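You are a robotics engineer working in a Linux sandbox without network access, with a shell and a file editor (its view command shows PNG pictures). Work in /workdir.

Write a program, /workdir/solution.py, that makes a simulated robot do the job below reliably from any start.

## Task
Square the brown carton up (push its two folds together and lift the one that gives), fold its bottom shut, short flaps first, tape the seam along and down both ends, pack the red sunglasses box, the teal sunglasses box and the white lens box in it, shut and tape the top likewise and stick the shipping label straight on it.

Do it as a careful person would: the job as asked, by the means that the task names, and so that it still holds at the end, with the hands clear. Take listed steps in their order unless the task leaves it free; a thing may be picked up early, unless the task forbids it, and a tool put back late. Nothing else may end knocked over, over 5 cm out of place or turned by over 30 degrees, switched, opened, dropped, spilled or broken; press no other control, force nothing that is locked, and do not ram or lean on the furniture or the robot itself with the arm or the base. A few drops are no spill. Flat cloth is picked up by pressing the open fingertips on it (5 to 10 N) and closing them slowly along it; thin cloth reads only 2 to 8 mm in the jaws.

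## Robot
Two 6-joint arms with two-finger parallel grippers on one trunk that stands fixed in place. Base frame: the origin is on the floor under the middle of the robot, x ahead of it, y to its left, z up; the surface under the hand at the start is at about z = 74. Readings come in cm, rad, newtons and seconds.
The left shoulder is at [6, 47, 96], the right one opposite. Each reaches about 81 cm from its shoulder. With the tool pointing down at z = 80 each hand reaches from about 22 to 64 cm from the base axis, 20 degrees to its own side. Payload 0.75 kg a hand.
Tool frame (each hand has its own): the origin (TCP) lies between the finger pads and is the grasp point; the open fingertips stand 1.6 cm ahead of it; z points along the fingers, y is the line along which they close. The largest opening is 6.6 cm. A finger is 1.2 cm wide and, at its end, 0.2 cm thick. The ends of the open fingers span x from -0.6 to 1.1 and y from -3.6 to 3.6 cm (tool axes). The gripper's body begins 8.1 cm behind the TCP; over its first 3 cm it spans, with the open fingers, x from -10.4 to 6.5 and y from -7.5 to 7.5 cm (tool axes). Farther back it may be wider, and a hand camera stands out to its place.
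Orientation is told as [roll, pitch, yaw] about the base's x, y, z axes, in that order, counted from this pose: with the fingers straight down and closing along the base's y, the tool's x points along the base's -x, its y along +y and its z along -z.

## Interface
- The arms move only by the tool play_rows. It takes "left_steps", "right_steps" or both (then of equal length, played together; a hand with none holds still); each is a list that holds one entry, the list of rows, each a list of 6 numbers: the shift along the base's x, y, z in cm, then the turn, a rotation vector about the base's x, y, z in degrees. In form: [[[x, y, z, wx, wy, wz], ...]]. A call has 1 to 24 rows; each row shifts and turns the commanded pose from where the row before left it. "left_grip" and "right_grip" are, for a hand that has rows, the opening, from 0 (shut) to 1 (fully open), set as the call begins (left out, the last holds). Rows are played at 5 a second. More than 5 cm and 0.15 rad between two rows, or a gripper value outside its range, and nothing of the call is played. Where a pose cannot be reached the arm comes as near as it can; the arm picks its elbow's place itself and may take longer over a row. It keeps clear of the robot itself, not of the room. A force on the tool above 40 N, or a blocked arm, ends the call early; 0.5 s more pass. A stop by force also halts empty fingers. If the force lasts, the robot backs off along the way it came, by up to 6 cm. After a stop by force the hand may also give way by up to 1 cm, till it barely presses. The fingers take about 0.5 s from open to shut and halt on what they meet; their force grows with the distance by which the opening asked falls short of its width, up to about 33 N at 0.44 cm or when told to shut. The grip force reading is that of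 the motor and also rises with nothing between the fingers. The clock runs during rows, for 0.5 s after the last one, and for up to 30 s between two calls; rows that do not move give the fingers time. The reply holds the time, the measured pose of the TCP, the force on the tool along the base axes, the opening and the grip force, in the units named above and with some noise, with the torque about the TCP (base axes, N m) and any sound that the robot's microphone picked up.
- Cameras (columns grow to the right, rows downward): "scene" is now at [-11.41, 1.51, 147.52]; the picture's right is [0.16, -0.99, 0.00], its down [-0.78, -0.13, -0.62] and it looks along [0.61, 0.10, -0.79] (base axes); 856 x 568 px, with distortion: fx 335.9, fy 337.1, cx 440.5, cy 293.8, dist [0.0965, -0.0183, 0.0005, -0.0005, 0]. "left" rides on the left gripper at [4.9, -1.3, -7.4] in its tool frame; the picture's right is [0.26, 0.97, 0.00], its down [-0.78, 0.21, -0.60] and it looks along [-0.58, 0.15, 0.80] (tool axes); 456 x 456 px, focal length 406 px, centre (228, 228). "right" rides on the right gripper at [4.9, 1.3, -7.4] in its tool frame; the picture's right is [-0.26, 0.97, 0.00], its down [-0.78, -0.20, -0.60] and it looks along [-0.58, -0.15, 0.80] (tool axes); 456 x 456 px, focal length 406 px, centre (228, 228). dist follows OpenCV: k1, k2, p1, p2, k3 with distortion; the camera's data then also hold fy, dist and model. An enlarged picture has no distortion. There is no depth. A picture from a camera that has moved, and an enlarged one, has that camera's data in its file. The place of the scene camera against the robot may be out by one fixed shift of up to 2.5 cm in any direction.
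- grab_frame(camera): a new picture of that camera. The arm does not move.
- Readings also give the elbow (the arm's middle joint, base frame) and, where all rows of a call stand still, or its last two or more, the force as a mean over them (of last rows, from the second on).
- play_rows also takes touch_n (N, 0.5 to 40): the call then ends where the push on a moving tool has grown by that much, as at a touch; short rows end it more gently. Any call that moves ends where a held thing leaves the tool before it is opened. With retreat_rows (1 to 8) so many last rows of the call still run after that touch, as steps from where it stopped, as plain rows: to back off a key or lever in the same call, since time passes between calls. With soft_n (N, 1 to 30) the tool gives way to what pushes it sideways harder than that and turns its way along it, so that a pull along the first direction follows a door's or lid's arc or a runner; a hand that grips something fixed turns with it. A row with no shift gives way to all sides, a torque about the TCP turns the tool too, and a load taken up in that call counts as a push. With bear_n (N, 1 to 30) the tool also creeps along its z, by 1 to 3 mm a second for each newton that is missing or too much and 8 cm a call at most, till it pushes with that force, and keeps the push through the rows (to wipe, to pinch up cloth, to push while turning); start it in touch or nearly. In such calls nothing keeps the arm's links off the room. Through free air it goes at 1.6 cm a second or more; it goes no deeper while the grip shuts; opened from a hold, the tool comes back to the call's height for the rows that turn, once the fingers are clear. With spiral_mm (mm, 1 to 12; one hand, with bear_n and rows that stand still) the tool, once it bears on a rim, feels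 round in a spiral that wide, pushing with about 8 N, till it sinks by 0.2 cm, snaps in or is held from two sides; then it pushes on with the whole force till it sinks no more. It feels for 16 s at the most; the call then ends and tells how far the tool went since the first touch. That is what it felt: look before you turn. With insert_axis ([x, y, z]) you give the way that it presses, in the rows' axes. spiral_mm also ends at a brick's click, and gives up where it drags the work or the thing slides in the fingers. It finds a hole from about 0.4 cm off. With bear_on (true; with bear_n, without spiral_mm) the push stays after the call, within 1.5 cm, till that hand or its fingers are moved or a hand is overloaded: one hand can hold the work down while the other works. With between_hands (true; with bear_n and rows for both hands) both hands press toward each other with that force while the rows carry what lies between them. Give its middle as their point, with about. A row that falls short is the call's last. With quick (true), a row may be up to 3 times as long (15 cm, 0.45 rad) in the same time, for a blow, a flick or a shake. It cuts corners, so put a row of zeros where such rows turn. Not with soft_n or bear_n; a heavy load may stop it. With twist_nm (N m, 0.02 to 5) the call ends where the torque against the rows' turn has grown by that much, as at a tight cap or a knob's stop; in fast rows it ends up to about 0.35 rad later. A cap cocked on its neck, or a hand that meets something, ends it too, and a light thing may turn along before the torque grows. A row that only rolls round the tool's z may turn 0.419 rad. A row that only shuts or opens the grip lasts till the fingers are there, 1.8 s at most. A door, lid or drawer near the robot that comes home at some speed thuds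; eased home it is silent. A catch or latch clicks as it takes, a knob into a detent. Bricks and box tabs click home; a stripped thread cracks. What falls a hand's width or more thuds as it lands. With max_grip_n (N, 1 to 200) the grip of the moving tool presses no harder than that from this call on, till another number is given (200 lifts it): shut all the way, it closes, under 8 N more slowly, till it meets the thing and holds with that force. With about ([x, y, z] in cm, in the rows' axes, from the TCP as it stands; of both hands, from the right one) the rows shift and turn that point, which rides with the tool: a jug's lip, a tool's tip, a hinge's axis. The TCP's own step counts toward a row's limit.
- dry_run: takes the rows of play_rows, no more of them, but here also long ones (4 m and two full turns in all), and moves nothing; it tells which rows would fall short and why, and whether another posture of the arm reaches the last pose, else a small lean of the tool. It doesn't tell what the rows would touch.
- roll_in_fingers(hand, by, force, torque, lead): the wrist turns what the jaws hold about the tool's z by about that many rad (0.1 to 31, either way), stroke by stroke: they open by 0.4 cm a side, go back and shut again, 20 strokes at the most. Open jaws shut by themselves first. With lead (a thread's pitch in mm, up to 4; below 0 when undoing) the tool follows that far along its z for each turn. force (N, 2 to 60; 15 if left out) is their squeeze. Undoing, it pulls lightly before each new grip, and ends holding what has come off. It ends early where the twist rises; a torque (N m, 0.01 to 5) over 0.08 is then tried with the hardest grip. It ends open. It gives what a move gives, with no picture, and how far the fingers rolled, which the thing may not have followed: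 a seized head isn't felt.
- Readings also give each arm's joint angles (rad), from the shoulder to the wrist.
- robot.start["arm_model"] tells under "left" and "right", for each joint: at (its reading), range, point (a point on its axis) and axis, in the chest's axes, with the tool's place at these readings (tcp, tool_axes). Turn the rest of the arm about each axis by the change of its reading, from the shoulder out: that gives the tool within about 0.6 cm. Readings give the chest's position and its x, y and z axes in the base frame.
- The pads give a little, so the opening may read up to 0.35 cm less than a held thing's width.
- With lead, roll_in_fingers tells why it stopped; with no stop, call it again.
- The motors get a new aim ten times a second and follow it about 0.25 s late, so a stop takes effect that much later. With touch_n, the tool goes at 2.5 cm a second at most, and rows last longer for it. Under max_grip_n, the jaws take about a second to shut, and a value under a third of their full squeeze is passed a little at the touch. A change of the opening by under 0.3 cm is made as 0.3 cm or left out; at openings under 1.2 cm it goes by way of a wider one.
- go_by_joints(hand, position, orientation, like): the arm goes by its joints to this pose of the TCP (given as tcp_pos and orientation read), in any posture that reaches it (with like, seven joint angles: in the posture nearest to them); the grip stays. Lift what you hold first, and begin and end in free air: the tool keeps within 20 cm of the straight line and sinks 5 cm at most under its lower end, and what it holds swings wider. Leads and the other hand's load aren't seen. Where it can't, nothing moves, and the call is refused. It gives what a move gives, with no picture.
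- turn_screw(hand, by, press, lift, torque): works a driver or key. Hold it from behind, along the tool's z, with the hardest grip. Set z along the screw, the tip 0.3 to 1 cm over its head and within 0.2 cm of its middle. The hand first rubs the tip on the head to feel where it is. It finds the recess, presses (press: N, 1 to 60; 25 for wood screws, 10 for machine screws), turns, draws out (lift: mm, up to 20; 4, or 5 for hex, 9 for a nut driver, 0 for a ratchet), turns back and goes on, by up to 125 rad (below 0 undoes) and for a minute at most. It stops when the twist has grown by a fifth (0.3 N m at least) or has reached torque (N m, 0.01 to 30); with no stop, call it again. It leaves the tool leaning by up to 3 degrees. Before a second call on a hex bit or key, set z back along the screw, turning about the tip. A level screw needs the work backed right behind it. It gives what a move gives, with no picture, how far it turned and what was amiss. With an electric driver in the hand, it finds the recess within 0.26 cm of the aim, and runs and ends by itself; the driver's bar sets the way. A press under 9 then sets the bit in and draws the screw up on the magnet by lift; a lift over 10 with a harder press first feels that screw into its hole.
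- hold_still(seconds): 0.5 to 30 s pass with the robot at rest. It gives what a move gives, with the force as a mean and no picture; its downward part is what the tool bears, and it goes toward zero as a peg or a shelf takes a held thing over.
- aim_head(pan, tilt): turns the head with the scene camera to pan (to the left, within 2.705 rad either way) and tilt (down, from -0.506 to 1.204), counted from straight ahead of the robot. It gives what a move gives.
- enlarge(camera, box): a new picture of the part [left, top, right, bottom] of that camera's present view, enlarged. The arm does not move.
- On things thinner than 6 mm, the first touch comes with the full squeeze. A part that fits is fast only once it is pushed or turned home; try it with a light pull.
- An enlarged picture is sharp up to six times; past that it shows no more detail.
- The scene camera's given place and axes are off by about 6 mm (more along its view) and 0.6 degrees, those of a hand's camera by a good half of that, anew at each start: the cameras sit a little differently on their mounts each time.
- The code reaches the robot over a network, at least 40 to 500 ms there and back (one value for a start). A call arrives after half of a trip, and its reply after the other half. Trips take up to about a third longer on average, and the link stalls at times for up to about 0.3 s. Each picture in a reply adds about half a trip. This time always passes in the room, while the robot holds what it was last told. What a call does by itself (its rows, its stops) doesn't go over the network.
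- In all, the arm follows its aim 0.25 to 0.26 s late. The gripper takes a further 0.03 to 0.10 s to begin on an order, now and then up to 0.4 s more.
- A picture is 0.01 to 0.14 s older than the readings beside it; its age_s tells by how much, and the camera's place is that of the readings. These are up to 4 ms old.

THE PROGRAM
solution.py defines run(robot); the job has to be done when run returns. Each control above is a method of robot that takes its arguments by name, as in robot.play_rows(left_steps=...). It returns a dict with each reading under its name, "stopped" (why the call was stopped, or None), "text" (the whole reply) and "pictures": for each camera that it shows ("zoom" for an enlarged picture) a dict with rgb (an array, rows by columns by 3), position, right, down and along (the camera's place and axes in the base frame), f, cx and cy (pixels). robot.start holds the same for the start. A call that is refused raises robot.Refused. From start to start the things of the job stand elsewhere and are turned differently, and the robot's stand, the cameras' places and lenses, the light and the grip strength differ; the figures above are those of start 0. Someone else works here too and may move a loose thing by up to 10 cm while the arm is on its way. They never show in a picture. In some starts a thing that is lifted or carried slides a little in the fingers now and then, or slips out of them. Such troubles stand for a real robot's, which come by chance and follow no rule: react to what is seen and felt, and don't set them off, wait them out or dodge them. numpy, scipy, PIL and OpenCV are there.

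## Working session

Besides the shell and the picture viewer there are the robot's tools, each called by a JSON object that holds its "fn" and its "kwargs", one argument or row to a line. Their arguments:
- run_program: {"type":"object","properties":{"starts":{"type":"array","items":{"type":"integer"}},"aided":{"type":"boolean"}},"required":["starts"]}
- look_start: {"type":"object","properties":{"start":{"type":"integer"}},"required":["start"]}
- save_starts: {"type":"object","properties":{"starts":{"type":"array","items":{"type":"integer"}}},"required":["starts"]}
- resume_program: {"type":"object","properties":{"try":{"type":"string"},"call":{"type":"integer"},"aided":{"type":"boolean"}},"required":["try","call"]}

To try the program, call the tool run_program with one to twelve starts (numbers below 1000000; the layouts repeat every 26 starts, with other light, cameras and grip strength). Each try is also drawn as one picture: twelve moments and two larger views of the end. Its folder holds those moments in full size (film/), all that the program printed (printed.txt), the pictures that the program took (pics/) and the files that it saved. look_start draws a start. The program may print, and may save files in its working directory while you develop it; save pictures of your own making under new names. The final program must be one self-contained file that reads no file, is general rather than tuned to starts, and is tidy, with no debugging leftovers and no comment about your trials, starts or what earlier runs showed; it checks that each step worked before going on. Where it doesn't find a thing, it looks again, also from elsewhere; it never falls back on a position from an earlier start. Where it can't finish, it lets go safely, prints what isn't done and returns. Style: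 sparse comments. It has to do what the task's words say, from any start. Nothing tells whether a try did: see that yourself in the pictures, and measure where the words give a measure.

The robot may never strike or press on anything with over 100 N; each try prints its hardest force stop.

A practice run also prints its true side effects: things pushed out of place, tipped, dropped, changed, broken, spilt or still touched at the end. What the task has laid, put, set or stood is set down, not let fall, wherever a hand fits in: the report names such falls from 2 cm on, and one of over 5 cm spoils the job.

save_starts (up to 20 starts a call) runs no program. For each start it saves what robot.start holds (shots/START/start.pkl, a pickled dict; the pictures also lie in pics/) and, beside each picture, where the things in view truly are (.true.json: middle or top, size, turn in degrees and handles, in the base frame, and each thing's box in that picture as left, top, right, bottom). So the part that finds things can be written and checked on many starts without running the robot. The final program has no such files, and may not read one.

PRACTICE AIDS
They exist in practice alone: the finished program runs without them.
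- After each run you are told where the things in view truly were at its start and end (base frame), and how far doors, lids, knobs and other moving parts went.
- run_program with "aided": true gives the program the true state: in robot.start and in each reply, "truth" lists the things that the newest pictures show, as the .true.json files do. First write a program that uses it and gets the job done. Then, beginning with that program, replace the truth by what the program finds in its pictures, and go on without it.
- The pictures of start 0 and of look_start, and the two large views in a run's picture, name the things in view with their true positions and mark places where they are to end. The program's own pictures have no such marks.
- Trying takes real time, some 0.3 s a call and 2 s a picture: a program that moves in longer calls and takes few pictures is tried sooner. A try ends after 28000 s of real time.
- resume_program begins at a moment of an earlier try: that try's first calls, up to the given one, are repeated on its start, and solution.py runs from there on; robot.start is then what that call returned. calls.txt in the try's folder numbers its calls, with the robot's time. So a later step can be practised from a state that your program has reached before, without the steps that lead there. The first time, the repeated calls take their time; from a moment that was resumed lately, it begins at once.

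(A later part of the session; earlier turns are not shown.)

```bash
cd /workdir && wc -l src/*.py && ls dev tmp | head -100
```

```text
   484 src/10_core.py
   250 src/20_things.py
   267 src/30_sight.py
   318 src/40_eye.py
   677 src/50_job.py
   232 src/60_tape.py
    98 src/70_label.py
   290 src/80_run.py
   139 src/base.py
  2755 total
dev:
d1.py
d2.py
drop.py
gun.py
lab.py
last2.py
log.py
main.py
t1.py
t10.py
t11.py
t12.py
t13.py
t14.py
t2.py
t3.py
t4.py
t5.py
t6.py
t7.py
t8.py
t9.py
truth.py
x.py
y.py

tmp:
a.png
a.txt
b.txt
c1.py
c2.py
col.py
col2.py
dev.py
e.py
e1.py
e101.py
e102.py
e103.py
e104.py
e105.py
e106.py
e2.py
e3.py
e4.py
e40.py
ed.py
edges.py
f1.py
f2.py
fake.py
fr.py
g1.py
g10.py
g2.py
g3.py
g4.py
g5.py
g6.py
g7.py
g8.py
g9.py
h1.py
h2.py
k1.py
k2.py
k3.py
lay.py
m.png
m1.py
m1b.txt
m1t.txt
m2.png
m2.py
mb.txt
mont.py
mt.txt
o1.py
o2.py
o3.py
off.py
off1.py
off2.py
off3.py
off4.py
off5.py
off6.py
off7.py
p4.py
p5.py
p6.py
plan1.py
plan2.py
plan3.py
pp.py
r1.py
rec.py
s1.py
```

```bash
cd /workdir && cat src/60_tape.py
```

```text
    # ------------------------------------------------------------ the tape

    def take_gun(self):
        rig = self.rig
        gun, options = self.items["gun"], []
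        for twist in range(-12, 13, 4) if gun.roll == 0 else ():
            at = gun.at(*GUN_GRIP), turn(EZ, twist) @ gun.axes @ GUN_TAKEN
            options.append((abs(twist) / 25, [shifted(at, z * EZ) for z in (15, 9, 0)]))
        path = self.plan("right", options, self.around("gun"), 4.6)
        self.enter("right", path[1:], 4.6)
        if self.reach_down("right", path[2], 7) and norm(self.eye.hub_error(self.eye.zoom(gun.centre, 20), gun)) < 1.2:
            rig.settle("right", path[2][0])
            rig.grip("right", 0, max_grip_n=200)
            note("gap gun", rig.gap("right"))
        if abs(rig.gap("right") - GUN_HANDLE[1]) > 0.7:
            rig.grip("right", 4.6)
            rig.nudge("right", 9 * EZ, speed=4)
            raise Trouble("the tape gun isn't where it was")
        self.gun_place = self.gun_place or (gun, rig.aim["right"])
        del self.items["gun"]
        self.source["right"] = None
        rig.nudge("right", 15 * EZ, speed=4)
        middle, axes = gun_in_hand(GUN_HOLD)
        rig.load["right"] = np.c_[middle + GUN_BALLS[:, :3] @ axes.T, GUN_BALLS[:, 3]]

    def return_gun(self):
        rig, (gun, at) = self.rig, self.gun_place
        self.enter("right", [shifted(at, 15 * EZ), at])
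        rig.move({"right": shifted(at, 6 * EZ)}, speed=4)
        rig.move({"right": at}, speed=2)
        self.eye.show("gun down", gun.centre, 16)
        rig.grip("right", 4.6)
        rig.load["right"], self.items["gun"] = NO_LOAD, gun
        rig.nudge("right", 10 * EZ, speed=4)

    def gun_astray(self):
        self.find_gun()
        gun, home = self.items["gun"], self.gun_place[0] if self.gun_place else self.items["gun"]
        return gun.roll != 0 or norm(gun.centre - home.centre) > 4.5 or abs(wrap(gun.yaw - home.yaw)) > 24

    def fetch_gun(self):
        """Draws a fallen gun toward its place by the handle, and rolls it toward the side that it has to lie on."""
        rig, gun, blocks = self.rig, self.items["gun"], self.around("gun")
        home, roll, options = self.gun_place[0] if self.gun_place else gun, gun.roll / 2 if gun.rise else gun.roll, []
        if gun.roll == 180:
            with suppress(NoPlan):
                return self.flip_gun(home)
        for share, yaw in product((1, 0.7, 0.4), range(-180, 181, 30)):
            turning = wrap(home.yaw - gun.yaw) + yaw
            way = [resting_gun(gun.centre + t * share * (home.centre - gun.centre), gun.yaw + s * turning, gun.roll, gun.rise)
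                   for t, s in ((0, 0), (0.35, 0.1), (0.7, 0.4), (0.9, 0.7), (1, 1))]
            rolled = [resting_gun(way[-1].centre, way[-1].yaw, r, gun.rise) for r in np.linspace(gun.roll, roll, 3)[1:]]
            room = min(distance(g.centre + GUN_BALLS[:, :3] @ g.axes.T, b).min() for g in way[2:] + rolled for b in blocks) - 3
            for x, lean, q, aside in product((-5.5, -9), range(-45, 46, 15), (1, -1), (0, -18, 18)) if abs(turning) < 200 else ():
                grasp = vec(x, -1.7, 0), gun.axes.T @ tool(sin(lean) * heading(gun.yaw) - cos(lean) * EZ, q * gun.axes[:, 2 if gun.rise else 1])
                path = [gun.held(grasp, 9), gun.held(grasp)] + [g.held(grasp, 2.5) for g in way] + [g.held(grasp, 1) for g in rolled]
                path[:3] = [(p, turn(gun.axes[:, 0], aside) @ R) for p, R in path[:3]]
                cost = 3 * (1 - share) + abs(yaw) / (150 if gun.roll else 40) + max(0, 2 - room) + abs(lean - 10) / 60 - x / 8 + abs(aside) / 12
                options.append((cost, path + [backed(path[-1], 7)], (share, yaw, roll, x, lean, q, aside)))
        self.lead_gun(self.plan("right", options, blocks, 5.0)[0])

    def flip_gun(self, home):
        """Lifts a gun that lies on its hub, rolls it past its edge, and sets its head down so that it sinks onto the other side."""
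        gun, blocks, options = self.items["gun"], self.around("gun"), []
        for share, yaw, k, roll, rise in product((0, 0.7), range(-90, 91, 30), (1, -1), (50, 70), (-15, -30, -45)):
            way = [resting_gun(gun.centre + t * share * (home.centre - gun.centre), gun.yaw + t * yaw, k * (180 + t * (roll - 180)), t * rise) for t in np.linspace(0, 1, 5)]
            room = min(distance(g.centre + GUN_BALLS[:, :3] @ g.axes.T, b).min() for g in way[2:] for b in blocks) - 3
            for q in (1, -1) if room > 0 else ():
                taken, held = ((GUN_GRIP * (1, 1, -1), gun.axes.T @ tool(sin(lean) * gun.axes[:, 0] - cos(lean) * EZ, q * gun.axes[:, 1])) for lean in (37, 49))
                path = [gun.held(taken, 9), gun.held(taken)] + [g.held(held, z) for g, z in zip(way, (10, 10, 9, 7, 2.5))]
                cost = 1 - share + abs(yaw) / 150 + roll / 20 - rise / 25 + max(0, 3 - room) / 2
                options.append((cost, path + [backed(path[-1], 7)], (share, yaw, k, roll, rise, q)))
        self.lead_gun(self.plan("right", options, blocks, 5.0)[0])

    def lead_gun(self, path):
        rig = self.rig
        self.done.append("fetch")
        self.enter("right", path, OPEN)
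        if self.reach_down("right", path[1], 6):
            del self.items["gun"]
            rig.grip("right", 0, max_grip_n=200)
            note("gap gun", rig.gap("right"))
            if rig.gap("right") > 1:
                rig.move({"right": path[2:-1]}, speed=6, turning=20)
            rig.grip("right", OPEN)
        rig.move({"right": backed(rig.aim["right"], 8)}, speed=5)

    def hold_seam(self, stroke):
        """Presses both long flaps shut with the left fingers, near the end that is taped last."""
        rig, (way, across, _) = self.rig, stroke.axes.T
        gun = np.vstack([rig.balls("right", stroke.pose(x, 0, 1, stroke.TOP), 2.2) for x in (-13, -7, -2)])
        options = []
        for lean, q, x in product((20, 30, 40, 50), (1, -1), (7, 8.5, 10)):
            R = tool(-cos(lean) * EZ - sin(lean) * way, q * across)
            options.append((lean / 60 + (x - 7) / 6, [tip(stroke.place(x, 0, z), R) for z in (9, 3, 0)]))
        hold = self.plan("left", options, self.around("carton"), OPEN, [gun])
        self.enter("left", hold, OPEN)
        rig.move({"left": hold[1]}, speed=5)
        rig.move({"left": shifted(hold[2], 0.5 * EZ)}, speed=3, gaps={"left": 4.0})
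        rig.move({"left": shifted(hold[2], -2.2 * EZ)}, speed=3, gaps={"left": 3.0})
        if rig.tip("left")[2] > stroke.origin[2] + 1.5:
            raise Trouble("the long flaps don't go down")

    def keep_track(self):
        """Follows the carton, whose flaps are shut now, if it has given way to a hand."""
        K = self.carton
        K.flaps = dict.fromkeys(FLAPS, 90.0)
        q = self.eye.carton_moved(K, 0.7)
        if q:
            self.carton = Carton(level(q, K.middle[2]), heading(q[2]), EZ, K.corner, K.flaps)
        return self.carton

    def beside(self, stroke):
        """The left hand's way to hold the carton down beside the seam."""
        rig, (way, across, _) = self.rig, stroke.axes.T
        gun = np.vstack([rig.balls("right", pose) for pose in stroke.path()[3:]])
        options = []
        for lean, aside, q, x in product((20, 30, 40, 50), range(-30, 31, 15), (1, -1), (-3, 0, 3, 6)):
            R = tool(-cos(lean) * EZ + sin(lean) * across + sin(aside) * way, q * way)
            options.append((lean / 80 + abs(aside) / 60, [tip(stroke.place(x, -6.3, z), R) for z in (6.5, 0)]))
        return self.plan("left", options, self.around("carton"), 4.0, [gun])

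    def lay_tape(self, stroke):
        """Rolls up one end, along the seam and down the other end. Weak jaws give way early, so they lean on the ends further."""
        rig, end = self.rig, stroke.END
        weakness = np.clip(33 - rig.state["right_gripper_force"], 0, 6)
        more = np.minimum(weakness * vec(0.16, 0.04) + 0.6 * self.bare, (2.7, 1.4))
        self.hold_seam(stroke)
        stroke.lay_on(self.keep_track())
        beside = self.beside(stroke)
        path = stroke.path()
        self.enter("right", [shifted(path[0], vec(-10, -14, 0))] + path)
        rig.move({"right": path[0]}, speed=10)
        stroke.look()
        stroke.step(0, -6)
        stroke.go(-end - 2, stroke.DOWN, stroke.steepest())
        stroke.wall(1, more[0], -0.2, 1.2, 2.2, 3.2)
        stroke.follow(self.keep_track())
        stroke.go(-10.6, 2.3, stroke.TOP)
        for x in (-10.8, -10.8, -11.3, -8, -5.5, -3):
            stroke.along(x)
        rig.move({"left": [shifted(rig.aim["left"], 4 * EZ), shifted(rig.aim["left"], 8 * EZ + 2 * stroke.axes[:, 0])]}, speed=6)
        self.enter("left", beside, 4.0)
        rig.move({"left": shifted(beside[1], -1.4 * EZ)}, speed=4)
        stroke.follow(self.keep_track())
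        for x in (-3, 0, 3, 6, 9, 11, 11.5):
            stroke.along(x)
        stroke.step(0, 4.5)
        stroke.go(end + 1.8, 2, stroke.NEAR)
        stroke.go(end + 1.5, -2, stroke.NEAR)
        stroke.wall(-1, more[1], -1, -4)
        stroke.wall(-1, 0.4, stroke.DOWN - 1)
        stroke.step(2.5, 0)
        stroke.step(0, 4)
        stroke.step(0, 10.5, 46)
        self.eye.show("taped", stroke.origin, 20)
        rig.nudge("left", 6 * EZ, speed=6)
        self.rest("left")
        rig.move({"right": [stroke.pose(x, 0, 9, rise) for x, rise in ((8, 52), (0, 70), (-12, 90))]}, speed=10, turning=20)

    def tape_seen(self, stroke):
        """Where there is tape: along the seam, down the far end and down the near end."""
        way, across, _ = stroke.axes.T
        view, end, depths = self.eye.zoom(stroke.origin, 20), Carton.LONG + Carton.BOARD, (1.4, 3.1, 5)
        top = self.eye.tape_on_top(view, [stroke.place(x, 0, 0) for x in range(-11, 12, 2)], across)
        ends = np.zeros((2, 3), bool)
        if top.sum() > 6:
            ends[1] = self.eye.tape_on_wall(view, [stroke.place(end, 0, -z) for z in depths], across)
            view = self.peek("right", stroke.place(-end, 0, -2), unit(EZ - way), 24)
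            ends[0] = self.eye.tape_on_wall(view, [stroke.place(-end, 0, -z) for z in depths], across)
        note("tape", top.astype(int), *ends.astype(int))
        return top, ends

    # ------------------------------------------------------------ moving the shut carton

    def clasp(self, steps, swings):
        """Takes the carton by its ends, between two finger pads, and carries it through the steps.

        Each gives the point between the pads, the carton's turn about the upright and the part of the hands' roll."""
        K, rig, ends = self.carton, self.rig, self.ends("short")
        axis = np.cross(EZ, K.b * np.sign(K.b[0]))

        def options(side):
            _, u, _ = K.hinge(*ends[side])
            for first, swing, q in product(range(-60, 16, 15), swings, (1, -1)):
                R = tool(sin(50) * u - cos(50) * EZ, q * (cos(50) * u + sin(50) * EZ))
                path = []
                for p, yaw, part in steps:
                    S = turn(EZ, yaw) @ turn(axis, first + part * swing) @ R
                    path.append(tip(p - 12.36 * turn(EZ, yaw) @ u + OPEN / 2 * q * S[:, 1], S))
                cost = (swings[0] - swing) / 50 + abs(first + 0.4 * swings[0]) / 100
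                ready = [shifted(path[0], 4 * EZ - 5.5 * u), shifted(path[0], -2.5 * u)]
                yield cost, ready + path + [shifted(path[-1], -4.5 * turn(EZ, yaw) @ u)], u, (first, swing, q)

        plan = self.pair(options, self.around("carton"), OPEN)
        paths, inward = ({s: plan[s][i] for s in SIDES} for i in (0, 1))
        self.approach(paths, OPEN)
        rig.move({s: paths[s][1] for s in SIDES}, speed=6)
        for s in SIDES:
            rig.settle(s, paths[s][1][0])
        spans = []
        while len(spans) < 3 or spans[-3] - spans[-1] > 0.5 or spans[-1] > 2.5:
            if spans and spans[-1] < 5 and min(-rig.force(s) @ inward[s] for s in SIDES) > 19:
                break
            if len(spans) > 10:
                raise Trouble("the carton isn't between the hands")
            rig.move({s: shifted(rig.aim[s], (0.5 if spans else 1.5) * inward[s]) for s in SIDES}, speed=3)
            spans.append(sum((paths[s][2][0] - rig.pose(s)[0]) @ inward[s] for s in SIDES))
        lag = {s: rig.aim[s][0] - paths[s][2][0] for s in SIDES}
        for i, (_, yaw, _) in enumerate(steps[1:] + steps[-1:]):
            rig.move({s: shifted(paths[s][3 + i], turn(EZ, yaw) @ lag[s]) for s in SIDES}, speed=4, turning=15)
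            self.eye.show("clasp %d" % i, K.middle, 24)
        rig.move({s: [shifted(rig.aim[s], z * EZ - 3 * turn(EZ, steps[-1][1]) @ inward[s]) for z in (3, 7)] for s in SIDES})

    def shift(self, goal):
        K = self.carton
        start, end, yaw = K.top - 3 * EZ, goal.top - 3 * EZ, wrap(goal.yaw - K.yaw, 180)
        self.clasp([(start, 0, 0), (start + 2.5 * EZ, 0, 0), (end + 2.5 * EZ, yaw, 0), (end, yaw, 0)], (0,))
        self.carton = Carton(goal.middle, heading(K.yaw + yaw), EZ, K.corner, K.flaps)

    def tip_over(self, place, yaw):
        """Lifts the carton by a top corner of each end and rolls it onto its side, where it then lies at about this place and turn."""
        K = self.carton
        twist, back = wrap(yaw - K.yaw, 180), K.b * np.sign(K.b[0])
        away = turn(EZ, twist) @ back
        axis, edge = np.cross(EZ, away), level(place, TABLE) - 9.6 * away
        start = K.top - 6.3 * back - 2.3 * EZ
        over = [edge + turn(axis, t - 90) @ (16.8 * away + 15.2 * EZ) for t in (32, 45, 60, 76, 90)]
        steps = [(start, 0, 0), (start + 4 * EZ, 0, 0.25), (level((start + over[0]) / 2, over[0][2] + 1.5), twist / 2, 0.6), (over[0] + 1.5 * EZ, twist, 1)]
        self.clasp(steps + [(p, twist, 1) for p in over[1:]], (75, 60, 45, 30))
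        self.carton = Carton.lying(edge + 13.6 * away, azimuth(away) - 90, 90, True)
```

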